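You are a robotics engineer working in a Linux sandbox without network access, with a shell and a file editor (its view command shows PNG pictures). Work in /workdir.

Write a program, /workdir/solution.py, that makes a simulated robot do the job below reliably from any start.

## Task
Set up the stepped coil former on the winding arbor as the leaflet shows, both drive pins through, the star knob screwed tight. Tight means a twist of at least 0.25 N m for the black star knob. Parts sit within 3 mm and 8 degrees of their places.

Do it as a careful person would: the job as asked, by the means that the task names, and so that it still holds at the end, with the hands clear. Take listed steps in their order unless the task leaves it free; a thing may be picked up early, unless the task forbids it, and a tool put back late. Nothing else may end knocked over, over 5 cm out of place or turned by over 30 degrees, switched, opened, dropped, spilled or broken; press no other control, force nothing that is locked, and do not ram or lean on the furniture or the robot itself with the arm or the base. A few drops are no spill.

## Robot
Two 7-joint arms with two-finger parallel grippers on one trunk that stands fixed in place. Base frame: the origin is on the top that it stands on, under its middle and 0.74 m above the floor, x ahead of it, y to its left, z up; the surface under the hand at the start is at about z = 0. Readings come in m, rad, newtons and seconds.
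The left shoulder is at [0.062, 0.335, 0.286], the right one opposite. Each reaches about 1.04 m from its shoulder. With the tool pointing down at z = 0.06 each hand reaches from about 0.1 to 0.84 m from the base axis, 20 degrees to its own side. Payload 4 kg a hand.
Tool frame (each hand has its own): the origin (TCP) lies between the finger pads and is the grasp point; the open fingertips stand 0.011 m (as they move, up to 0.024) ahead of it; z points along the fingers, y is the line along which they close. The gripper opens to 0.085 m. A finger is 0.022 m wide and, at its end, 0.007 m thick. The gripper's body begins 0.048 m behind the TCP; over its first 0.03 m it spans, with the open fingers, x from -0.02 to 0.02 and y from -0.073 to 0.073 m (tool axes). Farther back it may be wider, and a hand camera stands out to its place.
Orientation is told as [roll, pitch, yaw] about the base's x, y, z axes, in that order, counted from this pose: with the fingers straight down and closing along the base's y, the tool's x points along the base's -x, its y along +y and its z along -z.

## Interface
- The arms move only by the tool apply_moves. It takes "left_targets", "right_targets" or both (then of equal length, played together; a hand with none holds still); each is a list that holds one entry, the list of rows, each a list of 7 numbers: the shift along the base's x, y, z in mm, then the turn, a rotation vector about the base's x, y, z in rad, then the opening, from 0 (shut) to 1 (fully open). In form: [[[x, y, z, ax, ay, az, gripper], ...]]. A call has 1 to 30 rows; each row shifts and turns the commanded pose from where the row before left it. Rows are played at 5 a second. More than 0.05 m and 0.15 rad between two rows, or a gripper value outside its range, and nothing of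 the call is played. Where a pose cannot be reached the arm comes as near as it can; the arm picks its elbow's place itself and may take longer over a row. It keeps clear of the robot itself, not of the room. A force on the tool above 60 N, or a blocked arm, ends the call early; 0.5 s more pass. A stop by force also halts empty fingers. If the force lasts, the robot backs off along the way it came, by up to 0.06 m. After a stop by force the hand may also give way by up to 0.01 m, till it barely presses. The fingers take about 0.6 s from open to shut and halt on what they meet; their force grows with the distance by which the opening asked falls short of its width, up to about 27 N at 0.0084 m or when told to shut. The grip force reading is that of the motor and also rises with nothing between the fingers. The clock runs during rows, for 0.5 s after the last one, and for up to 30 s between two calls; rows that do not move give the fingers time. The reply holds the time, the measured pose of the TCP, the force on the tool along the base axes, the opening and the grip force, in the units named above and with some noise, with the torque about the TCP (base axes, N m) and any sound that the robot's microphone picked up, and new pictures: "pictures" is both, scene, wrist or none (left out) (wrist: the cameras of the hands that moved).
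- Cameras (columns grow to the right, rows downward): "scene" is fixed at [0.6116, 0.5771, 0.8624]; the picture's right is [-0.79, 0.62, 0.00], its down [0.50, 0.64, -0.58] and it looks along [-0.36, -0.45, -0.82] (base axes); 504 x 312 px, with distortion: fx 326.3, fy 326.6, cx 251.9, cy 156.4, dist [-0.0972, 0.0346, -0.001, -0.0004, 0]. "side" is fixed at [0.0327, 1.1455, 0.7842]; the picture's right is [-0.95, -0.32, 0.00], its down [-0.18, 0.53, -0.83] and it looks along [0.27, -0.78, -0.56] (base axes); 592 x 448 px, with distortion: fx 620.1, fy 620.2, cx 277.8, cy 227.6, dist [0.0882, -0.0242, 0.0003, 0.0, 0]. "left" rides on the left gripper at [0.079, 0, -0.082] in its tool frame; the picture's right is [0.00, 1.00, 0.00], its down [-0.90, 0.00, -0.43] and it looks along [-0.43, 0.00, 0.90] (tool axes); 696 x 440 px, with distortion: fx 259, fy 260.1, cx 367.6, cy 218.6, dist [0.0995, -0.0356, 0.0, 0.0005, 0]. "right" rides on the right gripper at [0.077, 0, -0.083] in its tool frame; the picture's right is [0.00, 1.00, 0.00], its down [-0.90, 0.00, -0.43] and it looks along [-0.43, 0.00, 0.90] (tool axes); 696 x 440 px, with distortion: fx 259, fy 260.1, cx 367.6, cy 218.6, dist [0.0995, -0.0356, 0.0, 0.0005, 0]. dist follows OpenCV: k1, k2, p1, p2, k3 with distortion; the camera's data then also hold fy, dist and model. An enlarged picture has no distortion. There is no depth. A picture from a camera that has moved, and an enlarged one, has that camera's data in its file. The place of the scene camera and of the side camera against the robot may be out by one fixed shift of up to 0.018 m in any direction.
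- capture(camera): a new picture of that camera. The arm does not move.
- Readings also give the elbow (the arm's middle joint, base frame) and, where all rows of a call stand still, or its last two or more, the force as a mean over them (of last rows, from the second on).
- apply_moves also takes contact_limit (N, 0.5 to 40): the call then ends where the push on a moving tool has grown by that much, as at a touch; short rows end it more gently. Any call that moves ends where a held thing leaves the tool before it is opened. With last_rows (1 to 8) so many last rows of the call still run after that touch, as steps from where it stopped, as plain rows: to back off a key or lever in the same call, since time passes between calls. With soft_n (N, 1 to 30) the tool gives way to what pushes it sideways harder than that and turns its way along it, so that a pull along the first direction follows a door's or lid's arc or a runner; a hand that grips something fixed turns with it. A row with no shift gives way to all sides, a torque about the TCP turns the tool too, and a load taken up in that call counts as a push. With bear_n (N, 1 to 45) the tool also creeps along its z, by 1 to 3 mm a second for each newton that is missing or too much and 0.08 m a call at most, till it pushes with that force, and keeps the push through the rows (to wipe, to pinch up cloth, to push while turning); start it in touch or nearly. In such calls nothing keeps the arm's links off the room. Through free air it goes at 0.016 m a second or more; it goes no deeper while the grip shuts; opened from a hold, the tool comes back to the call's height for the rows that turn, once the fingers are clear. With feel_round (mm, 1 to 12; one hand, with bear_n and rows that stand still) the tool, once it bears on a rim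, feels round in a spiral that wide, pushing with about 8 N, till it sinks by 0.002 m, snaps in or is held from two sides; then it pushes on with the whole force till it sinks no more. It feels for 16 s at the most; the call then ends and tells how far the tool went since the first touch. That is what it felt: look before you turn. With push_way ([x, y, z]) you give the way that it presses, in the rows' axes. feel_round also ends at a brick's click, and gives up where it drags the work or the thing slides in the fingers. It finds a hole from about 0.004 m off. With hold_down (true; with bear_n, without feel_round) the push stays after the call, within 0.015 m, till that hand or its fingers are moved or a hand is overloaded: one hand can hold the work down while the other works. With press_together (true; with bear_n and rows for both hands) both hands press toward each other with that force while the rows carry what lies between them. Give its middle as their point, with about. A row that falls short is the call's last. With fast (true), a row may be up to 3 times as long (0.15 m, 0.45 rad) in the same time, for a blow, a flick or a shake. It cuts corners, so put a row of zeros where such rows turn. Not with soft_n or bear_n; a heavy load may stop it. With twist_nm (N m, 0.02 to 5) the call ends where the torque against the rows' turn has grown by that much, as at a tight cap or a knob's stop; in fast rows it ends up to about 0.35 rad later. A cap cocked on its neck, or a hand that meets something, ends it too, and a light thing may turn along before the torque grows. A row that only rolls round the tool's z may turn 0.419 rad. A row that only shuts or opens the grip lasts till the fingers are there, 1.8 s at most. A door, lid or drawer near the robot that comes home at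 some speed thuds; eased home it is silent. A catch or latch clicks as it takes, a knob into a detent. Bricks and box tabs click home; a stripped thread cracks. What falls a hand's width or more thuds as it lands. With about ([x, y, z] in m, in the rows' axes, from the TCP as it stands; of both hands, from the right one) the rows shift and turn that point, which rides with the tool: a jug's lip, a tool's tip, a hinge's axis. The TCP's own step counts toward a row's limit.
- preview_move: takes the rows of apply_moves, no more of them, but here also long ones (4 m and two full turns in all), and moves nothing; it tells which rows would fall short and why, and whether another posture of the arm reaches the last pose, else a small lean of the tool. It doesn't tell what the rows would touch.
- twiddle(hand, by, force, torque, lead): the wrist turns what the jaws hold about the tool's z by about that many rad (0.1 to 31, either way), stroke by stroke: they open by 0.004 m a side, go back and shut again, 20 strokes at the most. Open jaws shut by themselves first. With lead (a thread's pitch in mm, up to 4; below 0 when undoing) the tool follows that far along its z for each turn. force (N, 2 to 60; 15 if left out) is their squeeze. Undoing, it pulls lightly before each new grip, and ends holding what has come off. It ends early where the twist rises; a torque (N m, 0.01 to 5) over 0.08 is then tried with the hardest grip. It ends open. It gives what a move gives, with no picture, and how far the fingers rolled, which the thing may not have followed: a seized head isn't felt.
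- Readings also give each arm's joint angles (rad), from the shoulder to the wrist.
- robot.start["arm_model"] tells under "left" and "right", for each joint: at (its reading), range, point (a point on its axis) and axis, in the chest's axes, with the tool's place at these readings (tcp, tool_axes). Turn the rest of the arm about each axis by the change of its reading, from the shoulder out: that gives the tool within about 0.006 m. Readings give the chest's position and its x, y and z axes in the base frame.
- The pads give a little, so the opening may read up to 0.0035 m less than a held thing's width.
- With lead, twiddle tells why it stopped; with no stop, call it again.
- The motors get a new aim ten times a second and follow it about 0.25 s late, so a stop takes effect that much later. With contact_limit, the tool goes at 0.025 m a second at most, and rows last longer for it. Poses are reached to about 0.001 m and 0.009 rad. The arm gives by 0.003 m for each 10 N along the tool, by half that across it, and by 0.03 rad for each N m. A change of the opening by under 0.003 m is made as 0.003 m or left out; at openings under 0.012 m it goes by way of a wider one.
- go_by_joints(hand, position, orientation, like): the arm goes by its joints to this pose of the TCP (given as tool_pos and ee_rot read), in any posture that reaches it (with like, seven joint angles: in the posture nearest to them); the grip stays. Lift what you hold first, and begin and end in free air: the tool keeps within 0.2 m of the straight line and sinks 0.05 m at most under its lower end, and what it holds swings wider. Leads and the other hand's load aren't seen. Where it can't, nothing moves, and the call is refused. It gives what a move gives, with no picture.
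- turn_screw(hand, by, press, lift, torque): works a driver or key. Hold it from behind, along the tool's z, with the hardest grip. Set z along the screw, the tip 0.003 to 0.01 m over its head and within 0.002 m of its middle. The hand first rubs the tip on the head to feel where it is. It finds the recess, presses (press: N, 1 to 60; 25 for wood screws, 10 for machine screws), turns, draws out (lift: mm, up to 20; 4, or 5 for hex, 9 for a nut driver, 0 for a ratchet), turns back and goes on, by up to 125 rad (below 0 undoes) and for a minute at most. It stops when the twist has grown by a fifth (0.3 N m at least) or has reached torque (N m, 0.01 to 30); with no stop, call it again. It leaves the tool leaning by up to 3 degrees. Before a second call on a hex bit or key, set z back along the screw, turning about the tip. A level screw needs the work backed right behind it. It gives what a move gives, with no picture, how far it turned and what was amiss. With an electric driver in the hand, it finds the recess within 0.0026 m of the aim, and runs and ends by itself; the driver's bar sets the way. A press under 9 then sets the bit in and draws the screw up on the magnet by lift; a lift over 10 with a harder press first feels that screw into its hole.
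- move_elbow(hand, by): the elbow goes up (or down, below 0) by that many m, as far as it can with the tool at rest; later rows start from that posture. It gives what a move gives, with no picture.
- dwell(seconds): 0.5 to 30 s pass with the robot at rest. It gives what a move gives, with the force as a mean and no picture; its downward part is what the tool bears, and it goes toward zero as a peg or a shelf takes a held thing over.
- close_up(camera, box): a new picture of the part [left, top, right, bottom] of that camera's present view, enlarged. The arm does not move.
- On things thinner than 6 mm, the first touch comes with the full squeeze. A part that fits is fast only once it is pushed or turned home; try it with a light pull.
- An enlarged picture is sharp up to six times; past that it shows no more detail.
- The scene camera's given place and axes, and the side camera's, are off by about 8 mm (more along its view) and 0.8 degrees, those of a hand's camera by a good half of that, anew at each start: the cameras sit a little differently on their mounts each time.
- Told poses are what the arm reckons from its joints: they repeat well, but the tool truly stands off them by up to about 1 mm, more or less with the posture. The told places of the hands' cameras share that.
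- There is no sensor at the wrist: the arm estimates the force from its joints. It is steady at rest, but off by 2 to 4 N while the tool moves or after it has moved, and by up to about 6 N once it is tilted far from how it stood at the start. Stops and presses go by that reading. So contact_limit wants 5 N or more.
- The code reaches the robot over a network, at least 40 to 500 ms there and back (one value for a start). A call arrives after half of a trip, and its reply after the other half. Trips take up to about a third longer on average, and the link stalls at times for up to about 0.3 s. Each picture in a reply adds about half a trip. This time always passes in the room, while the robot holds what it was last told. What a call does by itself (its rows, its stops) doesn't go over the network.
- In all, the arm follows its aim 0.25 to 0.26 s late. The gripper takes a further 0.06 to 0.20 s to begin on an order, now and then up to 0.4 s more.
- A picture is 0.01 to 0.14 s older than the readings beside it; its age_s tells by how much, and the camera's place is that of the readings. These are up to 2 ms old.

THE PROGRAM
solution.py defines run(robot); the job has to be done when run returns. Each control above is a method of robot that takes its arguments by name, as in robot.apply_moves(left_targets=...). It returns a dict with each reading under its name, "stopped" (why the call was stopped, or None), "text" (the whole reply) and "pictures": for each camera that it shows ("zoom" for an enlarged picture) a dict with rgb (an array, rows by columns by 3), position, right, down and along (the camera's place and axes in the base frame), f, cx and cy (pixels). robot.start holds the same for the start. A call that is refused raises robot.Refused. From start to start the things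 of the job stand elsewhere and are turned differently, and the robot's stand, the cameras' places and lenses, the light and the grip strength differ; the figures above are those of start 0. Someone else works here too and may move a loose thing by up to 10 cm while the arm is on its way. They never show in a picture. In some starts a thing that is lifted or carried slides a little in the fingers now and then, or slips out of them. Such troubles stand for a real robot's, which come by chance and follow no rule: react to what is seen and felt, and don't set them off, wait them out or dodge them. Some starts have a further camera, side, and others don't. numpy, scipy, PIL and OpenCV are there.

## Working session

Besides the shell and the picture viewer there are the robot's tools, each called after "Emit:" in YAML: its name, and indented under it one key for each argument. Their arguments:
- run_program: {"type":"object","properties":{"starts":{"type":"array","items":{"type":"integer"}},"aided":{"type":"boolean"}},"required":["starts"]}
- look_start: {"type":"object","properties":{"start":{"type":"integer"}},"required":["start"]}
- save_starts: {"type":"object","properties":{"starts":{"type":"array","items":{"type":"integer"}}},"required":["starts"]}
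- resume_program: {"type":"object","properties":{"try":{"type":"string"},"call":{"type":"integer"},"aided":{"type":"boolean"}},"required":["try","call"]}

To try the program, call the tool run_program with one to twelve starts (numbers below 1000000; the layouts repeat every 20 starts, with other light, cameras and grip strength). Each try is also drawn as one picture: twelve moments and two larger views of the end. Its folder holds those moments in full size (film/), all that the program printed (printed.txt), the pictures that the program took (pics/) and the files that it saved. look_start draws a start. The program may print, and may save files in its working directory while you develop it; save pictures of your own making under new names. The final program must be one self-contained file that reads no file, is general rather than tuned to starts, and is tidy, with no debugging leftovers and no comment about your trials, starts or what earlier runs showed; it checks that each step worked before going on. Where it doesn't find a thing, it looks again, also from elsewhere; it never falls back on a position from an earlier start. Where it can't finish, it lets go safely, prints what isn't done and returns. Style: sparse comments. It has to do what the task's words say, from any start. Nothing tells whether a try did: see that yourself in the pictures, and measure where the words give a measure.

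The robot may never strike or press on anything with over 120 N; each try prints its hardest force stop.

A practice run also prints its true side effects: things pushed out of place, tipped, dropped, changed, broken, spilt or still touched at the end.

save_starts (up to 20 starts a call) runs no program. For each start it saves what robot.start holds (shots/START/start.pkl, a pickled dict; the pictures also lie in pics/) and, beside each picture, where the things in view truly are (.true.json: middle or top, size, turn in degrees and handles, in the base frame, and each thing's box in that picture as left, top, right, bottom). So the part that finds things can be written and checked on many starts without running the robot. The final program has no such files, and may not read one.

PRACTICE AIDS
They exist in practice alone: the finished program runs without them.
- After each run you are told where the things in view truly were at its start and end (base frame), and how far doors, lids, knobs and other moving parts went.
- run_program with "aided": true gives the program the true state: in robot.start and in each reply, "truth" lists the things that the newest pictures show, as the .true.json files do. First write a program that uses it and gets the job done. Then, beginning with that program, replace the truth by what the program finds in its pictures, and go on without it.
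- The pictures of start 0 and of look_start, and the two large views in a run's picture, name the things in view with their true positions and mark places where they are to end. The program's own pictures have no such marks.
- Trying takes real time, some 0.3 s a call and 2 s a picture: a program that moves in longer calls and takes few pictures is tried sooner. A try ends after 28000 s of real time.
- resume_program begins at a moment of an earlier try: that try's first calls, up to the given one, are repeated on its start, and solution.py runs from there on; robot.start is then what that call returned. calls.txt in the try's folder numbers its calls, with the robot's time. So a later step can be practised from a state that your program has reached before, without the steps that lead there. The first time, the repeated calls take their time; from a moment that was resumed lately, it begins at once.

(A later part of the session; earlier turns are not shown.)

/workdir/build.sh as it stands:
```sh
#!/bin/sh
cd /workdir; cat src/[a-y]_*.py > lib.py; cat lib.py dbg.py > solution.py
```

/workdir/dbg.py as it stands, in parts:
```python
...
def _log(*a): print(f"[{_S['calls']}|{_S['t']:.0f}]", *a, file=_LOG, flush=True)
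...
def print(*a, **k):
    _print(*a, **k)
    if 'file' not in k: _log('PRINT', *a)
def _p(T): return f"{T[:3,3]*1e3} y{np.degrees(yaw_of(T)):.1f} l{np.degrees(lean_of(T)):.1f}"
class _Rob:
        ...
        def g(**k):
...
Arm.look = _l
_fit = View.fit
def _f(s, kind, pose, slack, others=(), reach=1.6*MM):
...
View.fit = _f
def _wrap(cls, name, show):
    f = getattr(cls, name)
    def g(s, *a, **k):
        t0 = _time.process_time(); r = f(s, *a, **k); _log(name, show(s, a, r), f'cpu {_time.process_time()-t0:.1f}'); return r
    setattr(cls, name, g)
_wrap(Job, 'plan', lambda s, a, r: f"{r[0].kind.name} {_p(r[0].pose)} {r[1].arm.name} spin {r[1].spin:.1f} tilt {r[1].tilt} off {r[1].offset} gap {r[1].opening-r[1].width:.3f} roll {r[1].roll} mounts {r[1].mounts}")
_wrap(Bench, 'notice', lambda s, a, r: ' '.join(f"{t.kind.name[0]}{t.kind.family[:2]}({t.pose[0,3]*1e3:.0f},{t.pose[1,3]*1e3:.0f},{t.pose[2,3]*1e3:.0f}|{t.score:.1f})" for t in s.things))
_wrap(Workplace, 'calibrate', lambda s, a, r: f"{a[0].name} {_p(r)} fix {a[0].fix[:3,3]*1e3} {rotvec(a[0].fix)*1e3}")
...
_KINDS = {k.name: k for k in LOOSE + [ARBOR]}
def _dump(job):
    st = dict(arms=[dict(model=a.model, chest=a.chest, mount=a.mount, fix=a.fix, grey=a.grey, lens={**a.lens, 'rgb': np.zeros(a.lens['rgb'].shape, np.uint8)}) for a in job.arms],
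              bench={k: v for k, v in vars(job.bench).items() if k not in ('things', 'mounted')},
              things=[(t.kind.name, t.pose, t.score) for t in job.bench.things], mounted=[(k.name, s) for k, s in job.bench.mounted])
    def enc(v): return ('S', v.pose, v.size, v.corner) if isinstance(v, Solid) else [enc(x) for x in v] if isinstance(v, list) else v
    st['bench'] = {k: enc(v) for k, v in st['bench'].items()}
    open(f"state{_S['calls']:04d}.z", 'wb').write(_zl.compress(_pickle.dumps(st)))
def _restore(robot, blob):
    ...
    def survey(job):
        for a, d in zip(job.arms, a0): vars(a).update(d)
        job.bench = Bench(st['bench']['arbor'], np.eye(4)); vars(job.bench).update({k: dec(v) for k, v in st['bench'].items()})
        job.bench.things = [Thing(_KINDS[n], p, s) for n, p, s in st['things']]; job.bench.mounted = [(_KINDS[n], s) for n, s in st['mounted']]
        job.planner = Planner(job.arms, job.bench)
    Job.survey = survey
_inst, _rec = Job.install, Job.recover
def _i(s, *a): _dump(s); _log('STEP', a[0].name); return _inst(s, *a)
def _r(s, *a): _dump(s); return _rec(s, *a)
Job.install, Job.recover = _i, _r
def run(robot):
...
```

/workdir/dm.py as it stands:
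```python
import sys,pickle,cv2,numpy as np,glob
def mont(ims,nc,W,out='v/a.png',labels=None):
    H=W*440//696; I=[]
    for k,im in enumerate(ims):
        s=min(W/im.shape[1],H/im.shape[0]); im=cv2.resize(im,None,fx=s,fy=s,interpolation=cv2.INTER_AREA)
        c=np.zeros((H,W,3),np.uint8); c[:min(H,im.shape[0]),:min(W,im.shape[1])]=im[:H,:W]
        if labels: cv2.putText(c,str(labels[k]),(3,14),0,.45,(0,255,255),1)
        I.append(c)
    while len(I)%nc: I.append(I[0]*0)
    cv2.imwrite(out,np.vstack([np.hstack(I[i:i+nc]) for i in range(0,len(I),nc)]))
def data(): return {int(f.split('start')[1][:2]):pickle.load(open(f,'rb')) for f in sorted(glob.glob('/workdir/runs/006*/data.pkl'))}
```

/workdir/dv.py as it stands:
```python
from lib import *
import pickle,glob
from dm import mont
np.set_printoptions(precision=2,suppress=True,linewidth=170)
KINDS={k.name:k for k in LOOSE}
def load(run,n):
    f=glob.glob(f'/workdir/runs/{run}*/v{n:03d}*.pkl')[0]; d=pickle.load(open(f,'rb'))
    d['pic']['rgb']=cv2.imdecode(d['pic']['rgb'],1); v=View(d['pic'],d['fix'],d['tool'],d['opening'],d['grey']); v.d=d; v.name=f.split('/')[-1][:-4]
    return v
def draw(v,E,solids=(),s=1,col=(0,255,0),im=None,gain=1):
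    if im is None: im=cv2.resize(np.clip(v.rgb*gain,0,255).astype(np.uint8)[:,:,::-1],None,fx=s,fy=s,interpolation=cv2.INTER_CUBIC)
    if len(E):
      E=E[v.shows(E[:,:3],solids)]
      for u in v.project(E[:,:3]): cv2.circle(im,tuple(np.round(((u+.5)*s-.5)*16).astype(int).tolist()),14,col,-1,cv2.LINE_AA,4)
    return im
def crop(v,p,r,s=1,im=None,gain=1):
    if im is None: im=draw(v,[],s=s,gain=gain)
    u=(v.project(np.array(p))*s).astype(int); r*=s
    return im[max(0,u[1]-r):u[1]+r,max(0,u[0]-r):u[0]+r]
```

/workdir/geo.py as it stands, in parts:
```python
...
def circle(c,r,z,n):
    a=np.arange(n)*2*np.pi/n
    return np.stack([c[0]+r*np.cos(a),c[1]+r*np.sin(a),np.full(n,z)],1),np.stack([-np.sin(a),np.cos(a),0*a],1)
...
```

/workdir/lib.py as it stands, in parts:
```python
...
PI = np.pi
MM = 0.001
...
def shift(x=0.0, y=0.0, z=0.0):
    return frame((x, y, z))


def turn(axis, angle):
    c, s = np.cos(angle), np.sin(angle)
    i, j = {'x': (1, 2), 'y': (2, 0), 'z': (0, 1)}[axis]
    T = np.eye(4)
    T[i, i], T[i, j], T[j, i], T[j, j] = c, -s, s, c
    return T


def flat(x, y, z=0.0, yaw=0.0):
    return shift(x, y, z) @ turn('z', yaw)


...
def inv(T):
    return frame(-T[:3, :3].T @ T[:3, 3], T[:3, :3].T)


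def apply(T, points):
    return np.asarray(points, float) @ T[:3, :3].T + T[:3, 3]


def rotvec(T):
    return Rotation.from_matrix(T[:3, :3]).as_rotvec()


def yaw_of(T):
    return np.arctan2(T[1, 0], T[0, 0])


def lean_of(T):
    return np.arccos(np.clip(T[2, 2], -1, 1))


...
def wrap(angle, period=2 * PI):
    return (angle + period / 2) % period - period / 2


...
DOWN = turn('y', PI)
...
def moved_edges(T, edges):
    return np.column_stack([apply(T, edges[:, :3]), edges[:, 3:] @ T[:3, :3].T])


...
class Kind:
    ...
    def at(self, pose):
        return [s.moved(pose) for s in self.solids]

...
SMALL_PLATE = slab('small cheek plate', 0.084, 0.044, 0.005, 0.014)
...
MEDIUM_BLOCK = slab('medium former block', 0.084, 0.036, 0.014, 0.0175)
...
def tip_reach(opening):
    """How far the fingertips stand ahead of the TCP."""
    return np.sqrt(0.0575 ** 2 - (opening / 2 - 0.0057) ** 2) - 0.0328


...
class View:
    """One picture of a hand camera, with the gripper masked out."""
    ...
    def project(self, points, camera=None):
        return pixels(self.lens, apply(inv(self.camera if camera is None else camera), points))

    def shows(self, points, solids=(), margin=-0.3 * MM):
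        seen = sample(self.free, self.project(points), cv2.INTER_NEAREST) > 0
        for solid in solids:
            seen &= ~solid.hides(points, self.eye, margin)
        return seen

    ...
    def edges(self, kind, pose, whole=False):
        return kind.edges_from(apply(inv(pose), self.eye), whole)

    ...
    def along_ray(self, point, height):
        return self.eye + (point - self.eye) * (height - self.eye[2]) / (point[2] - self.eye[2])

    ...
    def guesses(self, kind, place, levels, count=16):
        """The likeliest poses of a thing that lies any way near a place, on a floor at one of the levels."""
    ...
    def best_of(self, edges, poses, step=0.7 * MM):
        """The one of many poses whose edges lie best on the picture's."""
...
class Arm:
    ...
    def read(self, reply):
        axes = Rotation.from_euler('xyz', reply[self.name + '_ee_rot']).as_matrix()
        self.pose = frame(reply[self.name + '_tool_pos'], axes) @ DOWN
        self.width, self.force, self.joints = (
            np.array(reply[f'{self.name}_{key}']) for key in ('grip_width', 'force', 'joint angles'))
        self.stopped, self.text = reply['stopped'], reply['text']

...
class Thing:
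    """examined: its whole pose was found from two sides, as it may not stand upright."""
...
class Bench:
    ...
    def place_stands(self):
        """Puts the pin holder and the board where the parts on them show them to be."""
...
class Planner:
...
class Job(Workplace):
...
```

```bash
cd /workdir && python - <<'EOF'
s=open('dbg.py').read()
a=s.index('_fit = View.fit'); b=s.index('def _wrap(')
new='''_fit = fit
def fit(views, kind, pose, slack, others=(), reach=1.6*MM, whole=False):
    p, q = _fit(views, kind, pose, slack, others, reach, whole)
    who = [_sys._getframe(i).f_code.co_name for i in (1, 2)]
    if 'find' not in who and 'identify' not in who:
        d = inv(pose) @ p
        _log('    fit', who[0], kind.name, f'{q:.2f}', 'd', d[:3, 3]*1e3, np.degrees(rotvec(d)), '->', _p(p), _err(kind, p))
        _ov(views[0], kind, p, others, whole)
    return p, q
def _err(kind, p):
    ts = [t for t in _S['truth'] if kind.name.split()[-1] in t['name'] and kind.name.split()[0] in t['name']]
    if not ts: return ''
    c = apply(p, (0, 0, {'arbor': .0575}.get(kind.family, kind.height/2)))
    t = min(ts, key=lambda t: np.linalg.norm(c - t['centre'])); return f"err {(c - t['centre'])*1e3} {wrap(np.degrees(yaw_of(p)) - t['yaw'], 180):.1f} tilt {t.get('tilt')}"
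def _ov(s, kind, p, others, whole):
    im = s.rgb.astype(np.uint8)[:, :, ::-1].copy(); E = moved_edges(p, s.edges(kind, p, whole)); E = E[s.shows(E[:, :3], kind.at(p) + list(others))]
    if len(E):
        for u in s.project(E[:, :3]): cv2.circle(im, tuple(np.round(u*16).astype(int).tolist()), 16, (0, 255, 0), -1, cv2.LINE_AA, 4)
    cv2.imwrite(s.name + '.jpg', im)
_identify = identify
def identify(views, kind, place, levels, solids):
    t0 = _time.process_time(); r = _identify(views, kind, place, levels, solids)
    _log('identify', kind.name, place*1e3, levels, [v.name for v in views], r and (_p(r.pose), _err(kind, r.pose)), f'cpu {_time.process_time()-t0:.1f}')
    if r:
        for v in views: _ov(v, kind, r.pose, solids, True)
    return r
def _g(g):
    T = g.tool; t = lean_of(T@DOWN)*(1 if T[2,0] >= -1e-6 else -1); tip = apply(T, (0, 0, tip_reach(g.width)))
    return f"{g.arm.name} spin {g.spin:.1f} tilt {t:.2f} tip {tip*1e3} w {g.width*1e3:.1f} gap {(g.opening-g.width)*1e3:.0f} mounts {g.mounts}"
'''
s=s[:a]+new+s[b:]
a=s.index("_wrap(Job, 'plan'"); b=s.index("_wrap(Bench, 'notice'")
s=s[:a]+'''_wrap(Job, 'plan', lambda s, a, r: f"{r[0].kind.name} {_p(r[0].pose)} {_g(r[1])}")
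_wrap(Bench, 'suspects', lambda s, a, r: f"{a[1].name} {[p*1e3 for p in r]}")
_wrap(Planner, 'free_spot', lambda s, a, r: r is not None and _p(r))
_wrap(Workplace, 'locate', lambda s, a, r: f"{a[0].name} {a[1]*1e3}")
'''+s[b:]
s=s.replace("things=[(t.kind.name, t.pose, t.score) for t","things=[(t.kind.name, t.pose, t.score, t.examined) for t")
s=s.replace("[Thing(_KINDS[n], p, s) for n, p, s in st['things']]","[Thing(_KINDS[t[0]], *t[1:]) for t in st['things']]")
s=s.replace("        job.planner = Planner(job.arms, job.bench)\n","        if 'board_votes' not in st['bench']: job.bench.board, job.bench.holder = [], []; job.bench.place_stands()\n        job.planner = Planner(job.arms, job.bench)\n")
s=s.replace("_inst, _rec = Job.install, Job.recover","_inst, _rec = Job.install, Job.locate").replace("Job.install, Job.recover = _i, _r","Job.install, Job.locate = _i, _r")
open('dbg.py','w').write(s)
EOF
sh build.sh && cd /tmp && python -c "
import sys; sys.path.insert(0,'/workdir'); import solution" ; cd /workdir; ls runs; ls runs/018_start26 | head -100 | tr '\n' ' '
```

```text
002_start0
003_start0
004_start0
005_start0
006_start21
006_start22
006_start23
006_start24
006_start25
006_start26
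006_start27
006_start28
006_start29
006_start30
006_start31
006_start32
007_start21
008_start21
009_start21
010_start21
011_start21
012_start8
013_start21
014_start21
015_start21
016_start22
016_start23
016_start24
016_start28
017_start28
018_start25
018_start26
018_start27
018_start29
018_start30
018_start31
018_start40
calls.txt film film.png log.txt pics printed.txt solution.py state0024.z state0059.z state0097.z state0135.z state0171.z state0208.z state0244.z state0260.z state0262.z state0269.z state0272.z state0279.z state0282.z state0289.z state0292.z state0299.z state0302.z state0309.z state0312.z state0319.z state0322.z v001_look_out.pkl v002_look_out.pkl v003_look_out.pkl v004_calibrate.jpg v004_calibrate.pkl v005_calibrate.jpg v005_calibrate.pkl v006_calibrate.jpg v006_calibrate.pkl v007_calibrate.jpg v007_calibrate.pkl v008_calibrate.jpg v008_calibrate.pkl v009_calibrate.jpg v009_calibrate.pkl v010_approach.pkl v011_take.jpg v011_take.pkl v012_sight_arbor.jpg v012_sight_arbor.pkl v013_check_load.jpg v013_check_load.pkl v014_check_load.jpg v014_check_load.pkl v015_is_seated.jpg v015_is_seated.pkl v016_approach.pkl v017_take.jpg v017_take.pkl v018_sight_arbor.jpg v018_sight_arbor.pkl v019_check_load.jpg v019_check_load.pkl v020_check_load.jpg v020_check_load.pkl v021_is_seated.jpg v021_is_seated.pkl v022_approach.pkl v023_take.jpg v023_take.pkl v024_sight_arbor.jpg v024_sight_arbor.pkl v025_check_load.jpg v025_check_load.pkl v026_check_load.jpg v026_check_load.pkl v027_is_seated.jpg v027_is_seated.pkl v028_approach.pkl v029_take.jpg v029_take.pkl v030_sight_arbor.jpg v030_sight_arbor.pkl v031_check_load.jpg v031_check_load.pkl v032_check_load.jpg v032_check_load.pkl v033_is_seated.jpg v033_is_seated.pkl v034_approach.pkl v035_take.jpg v035_take.pkl v036_sight_arbor.jpg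 v036_sight_arbor.pkl v037_check_load.jpg v037_check_load.pkl v038_check_load.jpg v038_check_load.pkl v039_is_seated.jpg v039_is_seated.pkl v040_approach.pkl v041_take.jpg 
```

```bash
cd /workdir && cat > t14.py <<'EOF'
from dv import *
import time,sys
def go(run,ns,kind,place,levels):
    vs=[load(run,n) for n in ns]
    print([v.name for v in vs],[v.eye for v in vs])
    t0=time.time(); r=identify(vs,kind,np.array(place),levels,[])
    print(time.time()-t0, r and (r.place*1e3,np.degrees(lean_of(r.pose)),np.degrees(yaw_of(r.pose))))
    print([(t['centre'],t.get('tilt'),t['yaw']) for t in vs[-1].d['truth'] if t['name']==kind.name])
    return [crop(v,place,60,4,draw(v,moved_edges(r.pose,v.edges(kind,r.pose,True)) if r else [],kind.at(r.pose) if r else [],4)) for v in vs]
for run,ns in (('018_start26',range(46,54)),('018_start29',range(31,40))):
    for n in ns:
        try: v=load(run,n); print(run,v.name,v.eye,v.lens['f'])
        except Exception as e: pass
EOF
python t14.py
```

```text
018_start26 v046_approach [0.33 0.12 0.29] 259.0
018_start26 v047_take [0.33 0.12 0.13] 494.9
018_start26 v048_recover [0.33 0.12 0.29] 259.0
018_start26 v049_approach [0.38 0.13 0.29] 259.0
018_start26 v050_take [0.38 0.13 0.13] 487.1
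018_start26 v051_recover [0.38 0.13 0.29] 259.0
018_start26 v052_approach [0.38 0.13 0.29] 259.0
018_start26 v053_take [0.38 0.13 0.13] 494.9
018_start29 v031_approach [ 0.47 -0.54  0.29] 259.0
018_start29 v032_take [ 0.47 -0.54  0.14] 509.8
018_start29 v033_recover [ 0.47 -0.18  0.29] 259.0
018_start29 v034_look_out [ 0.33 -0.23  0.41] 259.0
018_start29 v035_look_out [0.33 0.2  0.41] 259.0
018_start29 v036_look_out [0.33 0.07 0.41] 259.0
018_start29 v037_look_out [ 0.23 -0.34  0.41] 259.0
018_start29 v038_look_out [ 0.36 -0.09  0.41] 259.0
018_start29 v039_look_out [0.23 0.08 0.41] 259.0
```

```bash
cd /workdir && sed -i '/^for run,ns/,$d' t14.py && cat >> t14.py <<'EOF'
if __name__=='__main__':
  ims=go('018_start26',(48,50),SMALL_PLATE,(0.383,0.2,0.013),[0,0.008,0.016])+go('018_start29',(33,37),MEDIUM_BLOCK,(0.44,-0.225,0.01),[0,0.006])
  mont(ims,2,500,'v/a.png')
EOF
python t14.py; cat dm.py
```

```text
['v048_recover', 'v050_take'] [array([0.33, 0.12, 0.29]), array([0.38, 0.13, 0.13])]
3.927734851837158 (array([382.48, 204.56,  11.95]), np.float64(24.48267487970655), np.float64(90.08603231701184))
[([0.383, 0.205, 0.011], 24, -90.0)]
['v033_recover', 'v037_look_out'] [array([ 0.47, -0.18,  0.29]), array([ 0.23, -0.34,  0.41])]
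6.416518688201904 (array([ 435.08, -232.16,   23.15]), np.float64(81.6729499264266), np.float64(99.81343897052751))
[([0.437, -0.23, 0.018], 90, -77.0)]
import sys,pickle,cv2,numpy as np,glob
def mont(ims,nc,W,out='v/a.png',labels=None):
    H=W*440//696; I=[]
    for k,im in enumerate(ims):
        s=min(W/im.shape[1],H/im.shape[0]); im=cv2.resize(im,None,fx=s,fy=s,interpolation=cv2.INTER_AREA)
        c=np.zeros((H,W,3),np.uint8); c[:min(H,im.shape[0]),:min(W,im.shape[1])]=im[:H,:W]
        if labels: cv2.putText(c,str(labels[k]),(3,14),0,.45,(0,255,255),1)
        I.append(c)
    while len(I)%nc: I.append(I[0]*0)
    cv2.imwrite(out,np.vstack([np.hstack(I[i:i+nc]) for i in range(0,len(I),nc)]))
def data(): return {int(f.split('start')[1][:2]):pickle.load(open(f,'rb')) for f in sorted(glob.glob('/workdir/runs/006*/data.pkl'))}
```

View /workdir/v/a.png

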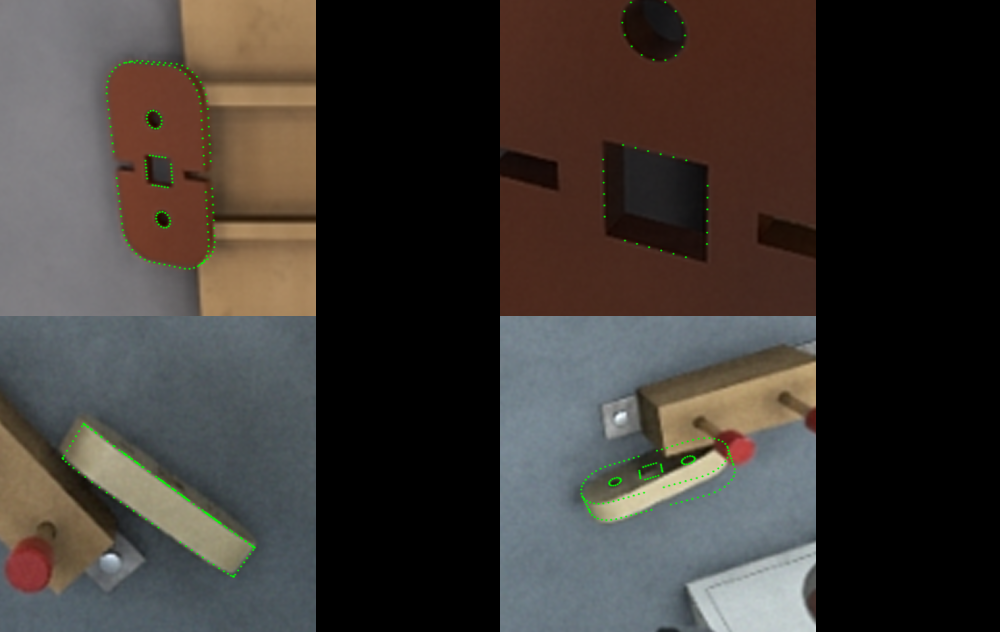

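```bash
cd /workdir && cat > t15.py <<'EOF'
from t14 import *
vs=[load('018_start29',n) for n in (33,37)]; kind=MEDIUM_BLOCK; place=np.array((0.44,-0.225,0.01))
T=flat(.437,-.23,.018,np.radians(-77))@turn('x',PI/2)@shift(*-kind.middle)
slack=(3*MM,)*3+(.1,)*3
p,q=fit(vs,kind,T,slack,[],1.5*MM,True); print(q,apply(p,kind.middle)*1e3,np.degrees(lean_of(p)))
ims=[crop(v,place,60,4,draw(v,moved_edges(P,v.edges(kind,P,True)),kind.at(P),4)) for P in (T,p) for v in vs]
mont(ims,2,700,'v/a.png')
for view,other in (vs,vs[::-1]):
  for pose in view.guesses(kind,place,[0,.006]):
    a=apply(pose,kind.middle)*1e3,np.degrees(lean_of(pose)),np.degrees(yaw_of(pose))
    pose,q0 = fit([view], kind, pose, slack, [], 3 * MM, True)
    middle = apply(pose, kind.middle)
    slides = [shift(*view.along_ray(middle, middle[2] + z) - middle) @ pose for z in np.arange(-12, 13) * MM]
    pose = other.best_of(other.edges(kind, pose), np.array(slides))
    for reach in (3 * MM, 1.5 * MM): pose, share = fit(vs, kind, pose, slack, [], reach, True)
    print('%s %.0f %.0f'%a,'%.2f'%q0,'->',apply(pose,kind.middle)*1e3,'%.0f %.0f %.2f'%(np.degrees(lean_of(pose)),np.degrees(yaw_of(pose)),share))
EOF
python t15.py
```

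```text
0.6516516516516516 [ 435.98 -230.3    16.1 ] 89.90496895478684
[ 437.19 -230.02   24.16] 90 101 0.60 -> [ 435.98 -230.4    16.14] 90 103 0.65
[ 433.   -231.25   25.33] 76 101 0.83 -> [ 433.73 -231.42   22.03] 79 101 0.56
[ 434.93 -229.68   18.  ] 90 101 0.89 -> [ 433.83 -230.67   17.16] 98 103 0.66
[ 437.93 -228.92   30.16] 90 101 0.62 -> [ 437.45 -231.97   23.15] 91 100 0.48
[ 435.74 -227.12   24.16] 90 105 0.58 -> [ 435.16 -232.21    7.45] 90 105 0.48
[ 433.   -228.37   25.33] 76 105 0.81 -> [ 433.6  -227.82   25.45] 79 107 0.54
[ 433.85 -228.7    31.33] 76 101 0.80 -> [ 434.56 -232.82   24.6 ] 79 99 0.64
[ 432.14 -230.94   19.2 ] 75 101 0.84 -> [ 432.76 -230.84   17.88] 79 103 0.62
[ 435.71 -228.6    24.  ] 90 101 0.89 -> [ 434.94 -231.1    23.69] 98 100 0.60
[ 437.93 -230.33   30.16] 90 105 0.59 -> [ 435.95 -230.22   16.08] 90 103 0.64
[ 435.26 -232.93   31.33] 76 105 0.74 -> [ 435.16 -233.69   26.7 ] 79 107 0.54
[ 434.43 -234.16   25.2 ] 75 101 0.79 -> [ 433.57 -235.92   16.3 ] 78 102 0.61
[ 434.44 -231.25   25.33] 76 96 0.83 -> [ 433.77 -231.5    22.09] 79 101 0.56
[ 435.26 -228.7    31.33] 76 96 0.80 -> [ 434.62 -232.88   24.89] 79 99 0.63
[ 437.17 -232.95   24.  ] 90 105 0.88 -> [ 435.62 -232.89   25.68] 99 101 0.63
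[ 435.74 -230.02   24.16] 90 96 0.90 -> [ 435.08 -232.16   23.15] 98 100 0.69
[ 444.2  -227.58   19.09] 60 101 0.71 -> [ 446.16 -227.92   17.29] 60 102 0.48
[ 440.93 -227.82   25.09] 60 101 0.70 -> [ 435.71 -230.29   36.03] 60 102 0.55
[ 418.58 -255.98   45.64] 60 9 0.81 -> [ 424.66 -254.53   35.15] 60 1 0.51
[ 431.38 -223.63   39.98] 61 179 0.76 -> [ 438.12 -217.88   27.39] 60 -174 0.46
[ 421.67 -251.8    39.64] 60 9 0.85 -> [ 418.49 -253.05   45.44] 60 -0 0.52
[ 440.85 -227.86   25.23] 61 110 0.66 -> [ 437.16 -229.46   33.16] 60 108 0.50
[ 417.02 -257.45   45.98] 61 174 0.95 -> [ 423.08 -252.59   32.45] 63 165 0.62
[ 437.57 -229.59   31.23] 61 110 0.54 -> [ 433.99 -231.24   39.29] 60 108 0.48
[ 426.74 -218.55   45.98] 61 32 0.82 -> [ 422.22 -223.55   56.44] 60 29 0.54
[ 440.85 -229.33   25.23] 61 92 0.60 -> [ 439.93 -231.13   29.19] 60 91 0.52
[ 442.32 -232.27   25.23] 61 96 0.68 -> [ 435.69 -233.62   37.33] 60 91 0.49
[ 428.13 -225.5    45.98] 61 179 0.75 -> [ 427.36 -224.37   47.98] 60 -175 0.51
[ 429.97 -216.57   39.98] 61 32 0.82 -> [ 436.37 -211.92   28.04] 60 32 0.49
[ 439.02 -233.92   31.23] 61 96 0.63 -> [ 433.21 -234.79   42.03] 60 93 0.48
[ 420.08 -256.11   39.98] 61 28 0.88 -> [ 424.29 -255.48   31.23] 63 30 0.49
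[ 431.38 -223.63   39.98] 61 0 0.76 -> [ 438.14 -218.23   27.56] 59 6 0.46
```

View /workdir/v/a.png

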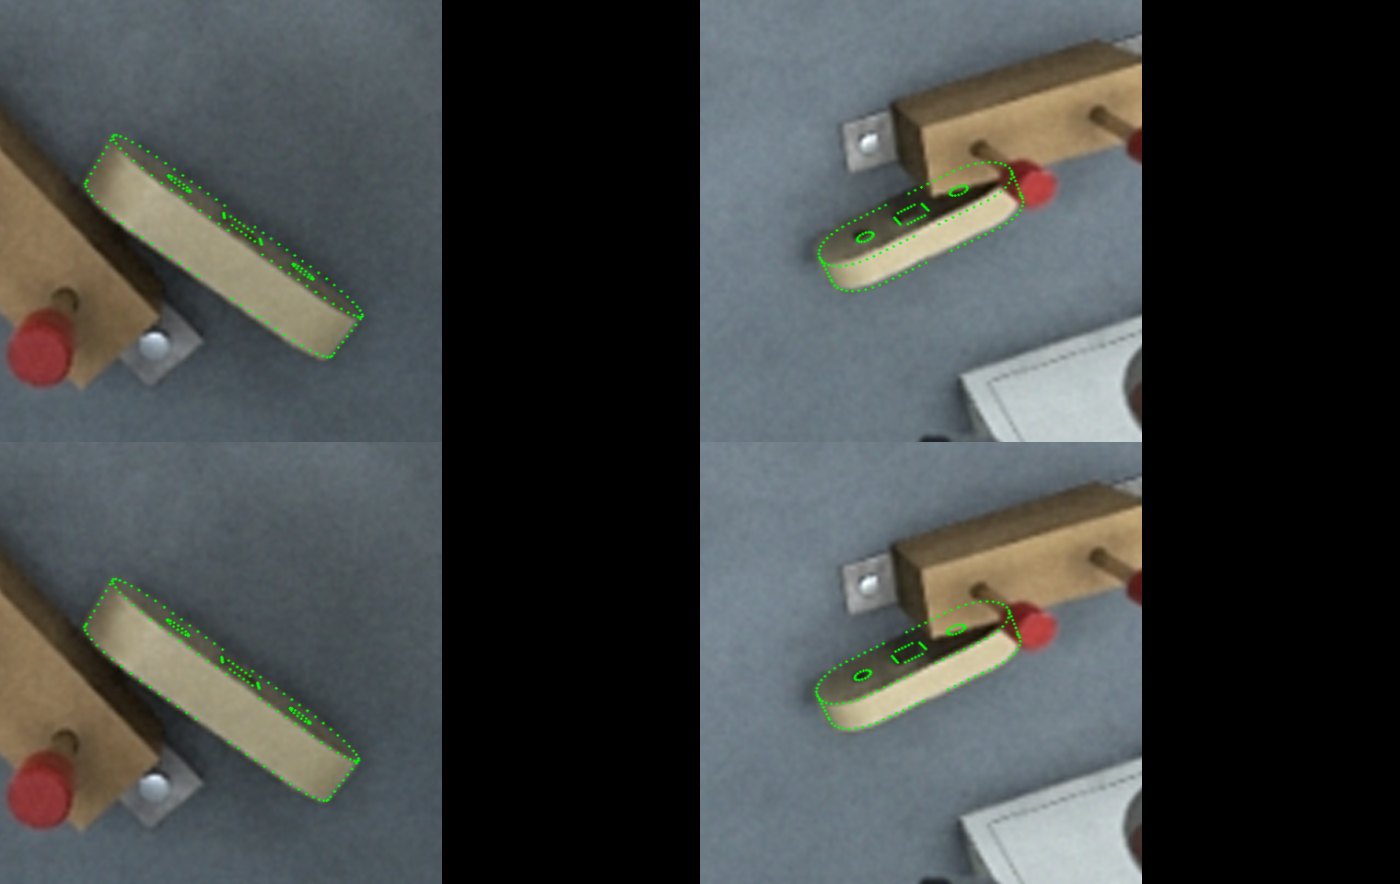

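Emit:
run_program:
  starts: [26,28,29]
  aided: true

```text
start 26: the program ran to its end; ended at 1316 s after 600 calls; force stops 0; side effects: none; picture: runs/019_start26/film.png
truly, at the start (base frame, m): large cheek plate middle [0.241, 0.202, 0.019], turned -90.0 degrees; large former block middle [0.417, -0.289, 0.007], turned -110.0 degrees; large cheek plate middle [0.332, 0.346, 0.019], turned -90.0 degrees; medium former block middle [0.178, 0.022, 0.007], turned -174.0 degrees; medium cheek plate middle [0.242, 0.346, 0.019], turned -90.0 degrees; small former block middle [0.303, -0.157, 0.007], turned -167.0 degrees; small cheek plate middle [0.331, 0.202, 0.019], turned -90.0 degrees; red-headed drive pin middle [0.451, -0.113, 0.046], turned -90.0 degrees; red-headed drive pin middle [0.45, -0.157, 0.046], turned -90.0 degrees; brass collar middle [0.35, -0.335, 0.008], turned -11.0 degrees; black star knob middle [0.264, -0.274, 0.012], turned -19.0 degrees; winding arbor middle [0.37, 0.04, 0.058], turned -90.0 degrees; coil former leaflet middle [0.597, 0.091, 0.133], turned -90.0 degrees; small blue-ended wire reel middle [0.695, 0.47, 0.031], turned -90.0 degrees; ribbed plywood board middle [0.286, 0.274, 0.008], turned -90.0 degrees; small black-ended wire reel middle [0.71, 0.57, 0.04], turned -90.0 degrees
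truly, at the end (base frame, m): large cheek plate middle [0.37, 0.04, 0.025], turned -90.0 degrees; large former block middle [0.37, 0.04, 0.034], turned -90.0 degrees; large cheek plate middle [0.492, 0.448, 0.003], turned -90.0 degrees; medium former block middle [0.178, 0.022, 0.007], turned -174.0 degrees; medium cheek plate middle [0.242, 0.346, 0.019], turned -90.0 degrees; small former block middle [0.303, -0.157, 0.007], turned -167.0 degrees; small cheek plate middle [0.331, 0.202, 0.019], turned -90.0 degrees; red-headed drive pin middle [0.451, -0.113, 0.046], turned -90.0 degrees; red-headed drive pin middle [0.45, -0.157, 0.046], turned -90.0 degrees; brass collar middle [0.35, -0.335, 0.008], turned -11.0 degrees; black star knob middle [0.264, -0.274, 0.012], turned -19.0 degrees
Trying again: the large former block sits too badly in the fingers.
Trying again: the large former block sits too badly in the fingers.
Trying again: the large former block sits too badly in the fingers.
Trying again: the large former block sits too badly in the fingers.
Trying again: the large cheek plate sits too badly in the fingers.
Trying again: the large cheek plate does not lie as expected.
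Trying again: the large cheek plate slipped out of the fingers.
Trying again: the left arm cannot get there: it found no way there; nothing moved.
Trying again: the large cheek plate slipped out of the fingers.
Trying again: the left arm cannot get there: it found no way there; nothing moved.
Trying again: the large cheek plate slipped out of the fingers.
Trying again: the left arm cannot get there: it found no way there; nothing moved.
Trying again: the left arm cannot get there: it found no way there; nothing moved.
Trying again: the left arm cannot get there: it found no way there; nothing moved.
Trying again: the left arm cannot get there: it found no way there; nothing moved.
Trying again: the left arm cannot get there: it found no way there; nothing moved.
Trying again: the left arm cannot get there: it found no way there; nothing moved.
Trying again: the left arm cannot get there: it found no way there; nothing moved.
Trying again: the left arm cannot get there: it found no way there; nothing moved.
Trying again: the large cheek plate slipped out of the fingers.
Not done: the large cheek plate could not be put on.

start 28: the program ran to its end; ended at 1140 s after 544 calls; force stops 0; side effects: none; picture: runs/019_start28/film.png
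truly, at the start (base frame, m): large cheek plate middle [0.306, 0.234, 0.019], turned -101.0 degrees; large former block middle [0.477, -0.339, 0.007], turned -14.0 degrees; large cheek plate middle [0.423, 0.357, 0.019], turned -101.0 degrees; medium former block middle [0.498, -0.121, 0.007], turned 93.0 degrees; medium cheek plate middle [0.334, 0.375, 0.019], turned -101.0 degrees; small former block middle [0.324, -0.158, 0.007], turned 14.0 degrees; small cheek plate middle [0.394, 0.216, 0.019], turned -101.0 degrees; red-headed drive pin middle [0.45, -0.113, 0.046], turned -90.0 degrees; red-headed drive pin middle [0.45, -0.157, 0.046], turned -90.0 degrees; brass collar middle [0.316, -0.227, 0.008], turned -4.0 degrees; black star knob middle [0.367, -0.352, 0.012], turned -140.0 degrees; ribbed plywood board middle [0.364, 0.295, 0.008], turned -101.0 degrees; winding arbor middle [0.37, 0.04, 0.058], turned -90.0 degrees; coil former leaflet middle [0.649, -0.023, 0.133], turned -89.0 degrees; small blue-ended wire reel middle [0.695, 0.47, 0.031], turned -90.0 degrees; small black-ended wire reel middle [0.71, 0.57, 0.04], turned -90.0 degrees
truly, at the end (base frame, m): large cheek plate middle [0.37, 0.04, 0.024], turned -90.0 degrees; large former block middle [0.369, 0.04, 0.034], turned 90.0 degrees; large cheek plate middle [0.37, 0.04, 0.043], turned 90.0 degrees; medium former block middle [0.37, 0.04, 0.053], turned 90.0 degrees; medium cheek plate middle [0.37, 0.04, 0.062], turned 90.0 degrees; small former block middle [0.369, 0.04, 0.072], turned 90.0 degrees; small cheek plate middle [0.369, 0.04, 0.081], turned -90.0 degrees; red-headed drive pin middle [0.37, 0.06, 0.056], turned -59.0 degrees; red-headed drive pin middle [0.37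, 0.018, 0.056], turned -30.0 degrees; brass collar middle [0.37, 0.04, 0.092], turned 55.0 degrees; black star knob middle [0.37, 0.04, 0.112], turned -18.0 degrees
Trying again: the large former block sits too badly in the fingers.
Trying again: the large former block slipped out of the fingers.
Trying again: the large former block sits too badly in the fingers.
Trying again: the large former block slipped out of the fingers.
Trying again: the medium former block had to be set down for a better grip.
The coil former is set up and the knob is tight.

start 29: the program ran to its end; ended at 849 s after 423 calls; force stops 0; side effects: none; picture: runs/019_start29/film.png
truly, at the start (base frame, m): large cheek plate middle [0.257, 0.145, 0.019], turned -84.0 degrees; large former block middle [0.318, -0.267, 0.007], turned 44.0 degrees; large cheek plate middle [0.33, 0.298, 0.019], turned -84.0 degrees; medium former block middle [0.378, -0.448, 0.007], turned 170.0 degrees; medium cheek plate middle [0.241, 0.288, 0.019], turned -84.0 degrees; small former block middle [0.093, -0.161, 0.007], turned -18.0 degrees; small cheek plate middle [0.347, 0.155, 0.019], turned -84.0 degrees; red-headed drive pin middle [0.4, -0.163, 0.046], turned -90.0 degrees; red-headed drive pin middle [0.4, -0.207, 0.046], turned -90.0 degrees; brass collar middle [0.413, -0.004, 0.008], turned -166.0 degrees; black star knob middle [0.358, -0.376, 0.012], turned 152.0 degrees; winding arbor middle [0.32, -0.01, 0.058], turned -90.0 degrees; ribbed plywood board middle [0.294, 0.221, 0.008], turned -84.0 degrees; small blue-ended wire reel middle [0.645, 0.42, 0.031], turned -90.0 degrees; coil former leaflet middle [0.605, 0.002, 0.133], turned -84.0 degrees; small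 black-ended wire reel middle [0.66, 0.52, 0.04], turned -90.0 degrees
truly, at the end (base frame, m): large cheek plate middle [0.32, -0.01, 0.024], turned -90.0 degrees; large former block middle [0.32, -0.01, 0.034], turned 90.0 degrees; large cheek plate middle [0.32, -0.01, 0.043], turned -90.0 degrees; medium former block middle [0.32, -0.01, 0.053], turned -90.0 degrees; medium cheek plate middle [0.32, -0.01, 0.062], turned -90.0 degrees; small former block middle [0.32, -0.01, 0.072], turned -90.0 degrees; small cheek plate middle [0.32, -0.01, 0.081], turned -90.0 degrees; red-headed drive pin middle [0.32, 0.011, 0.056], turned -30.0 degrees; red-headed drive pin middle [0.32, -0.032, 0.056], turned -31.0 degrees; brass collar middle [0.32, -0.01, 0.092], turned -106.0 degrees; black star knob middle [0.32, -0.01, 0.112], turned -80.0 degrees
The coil former is set up and the knob is tight.
```

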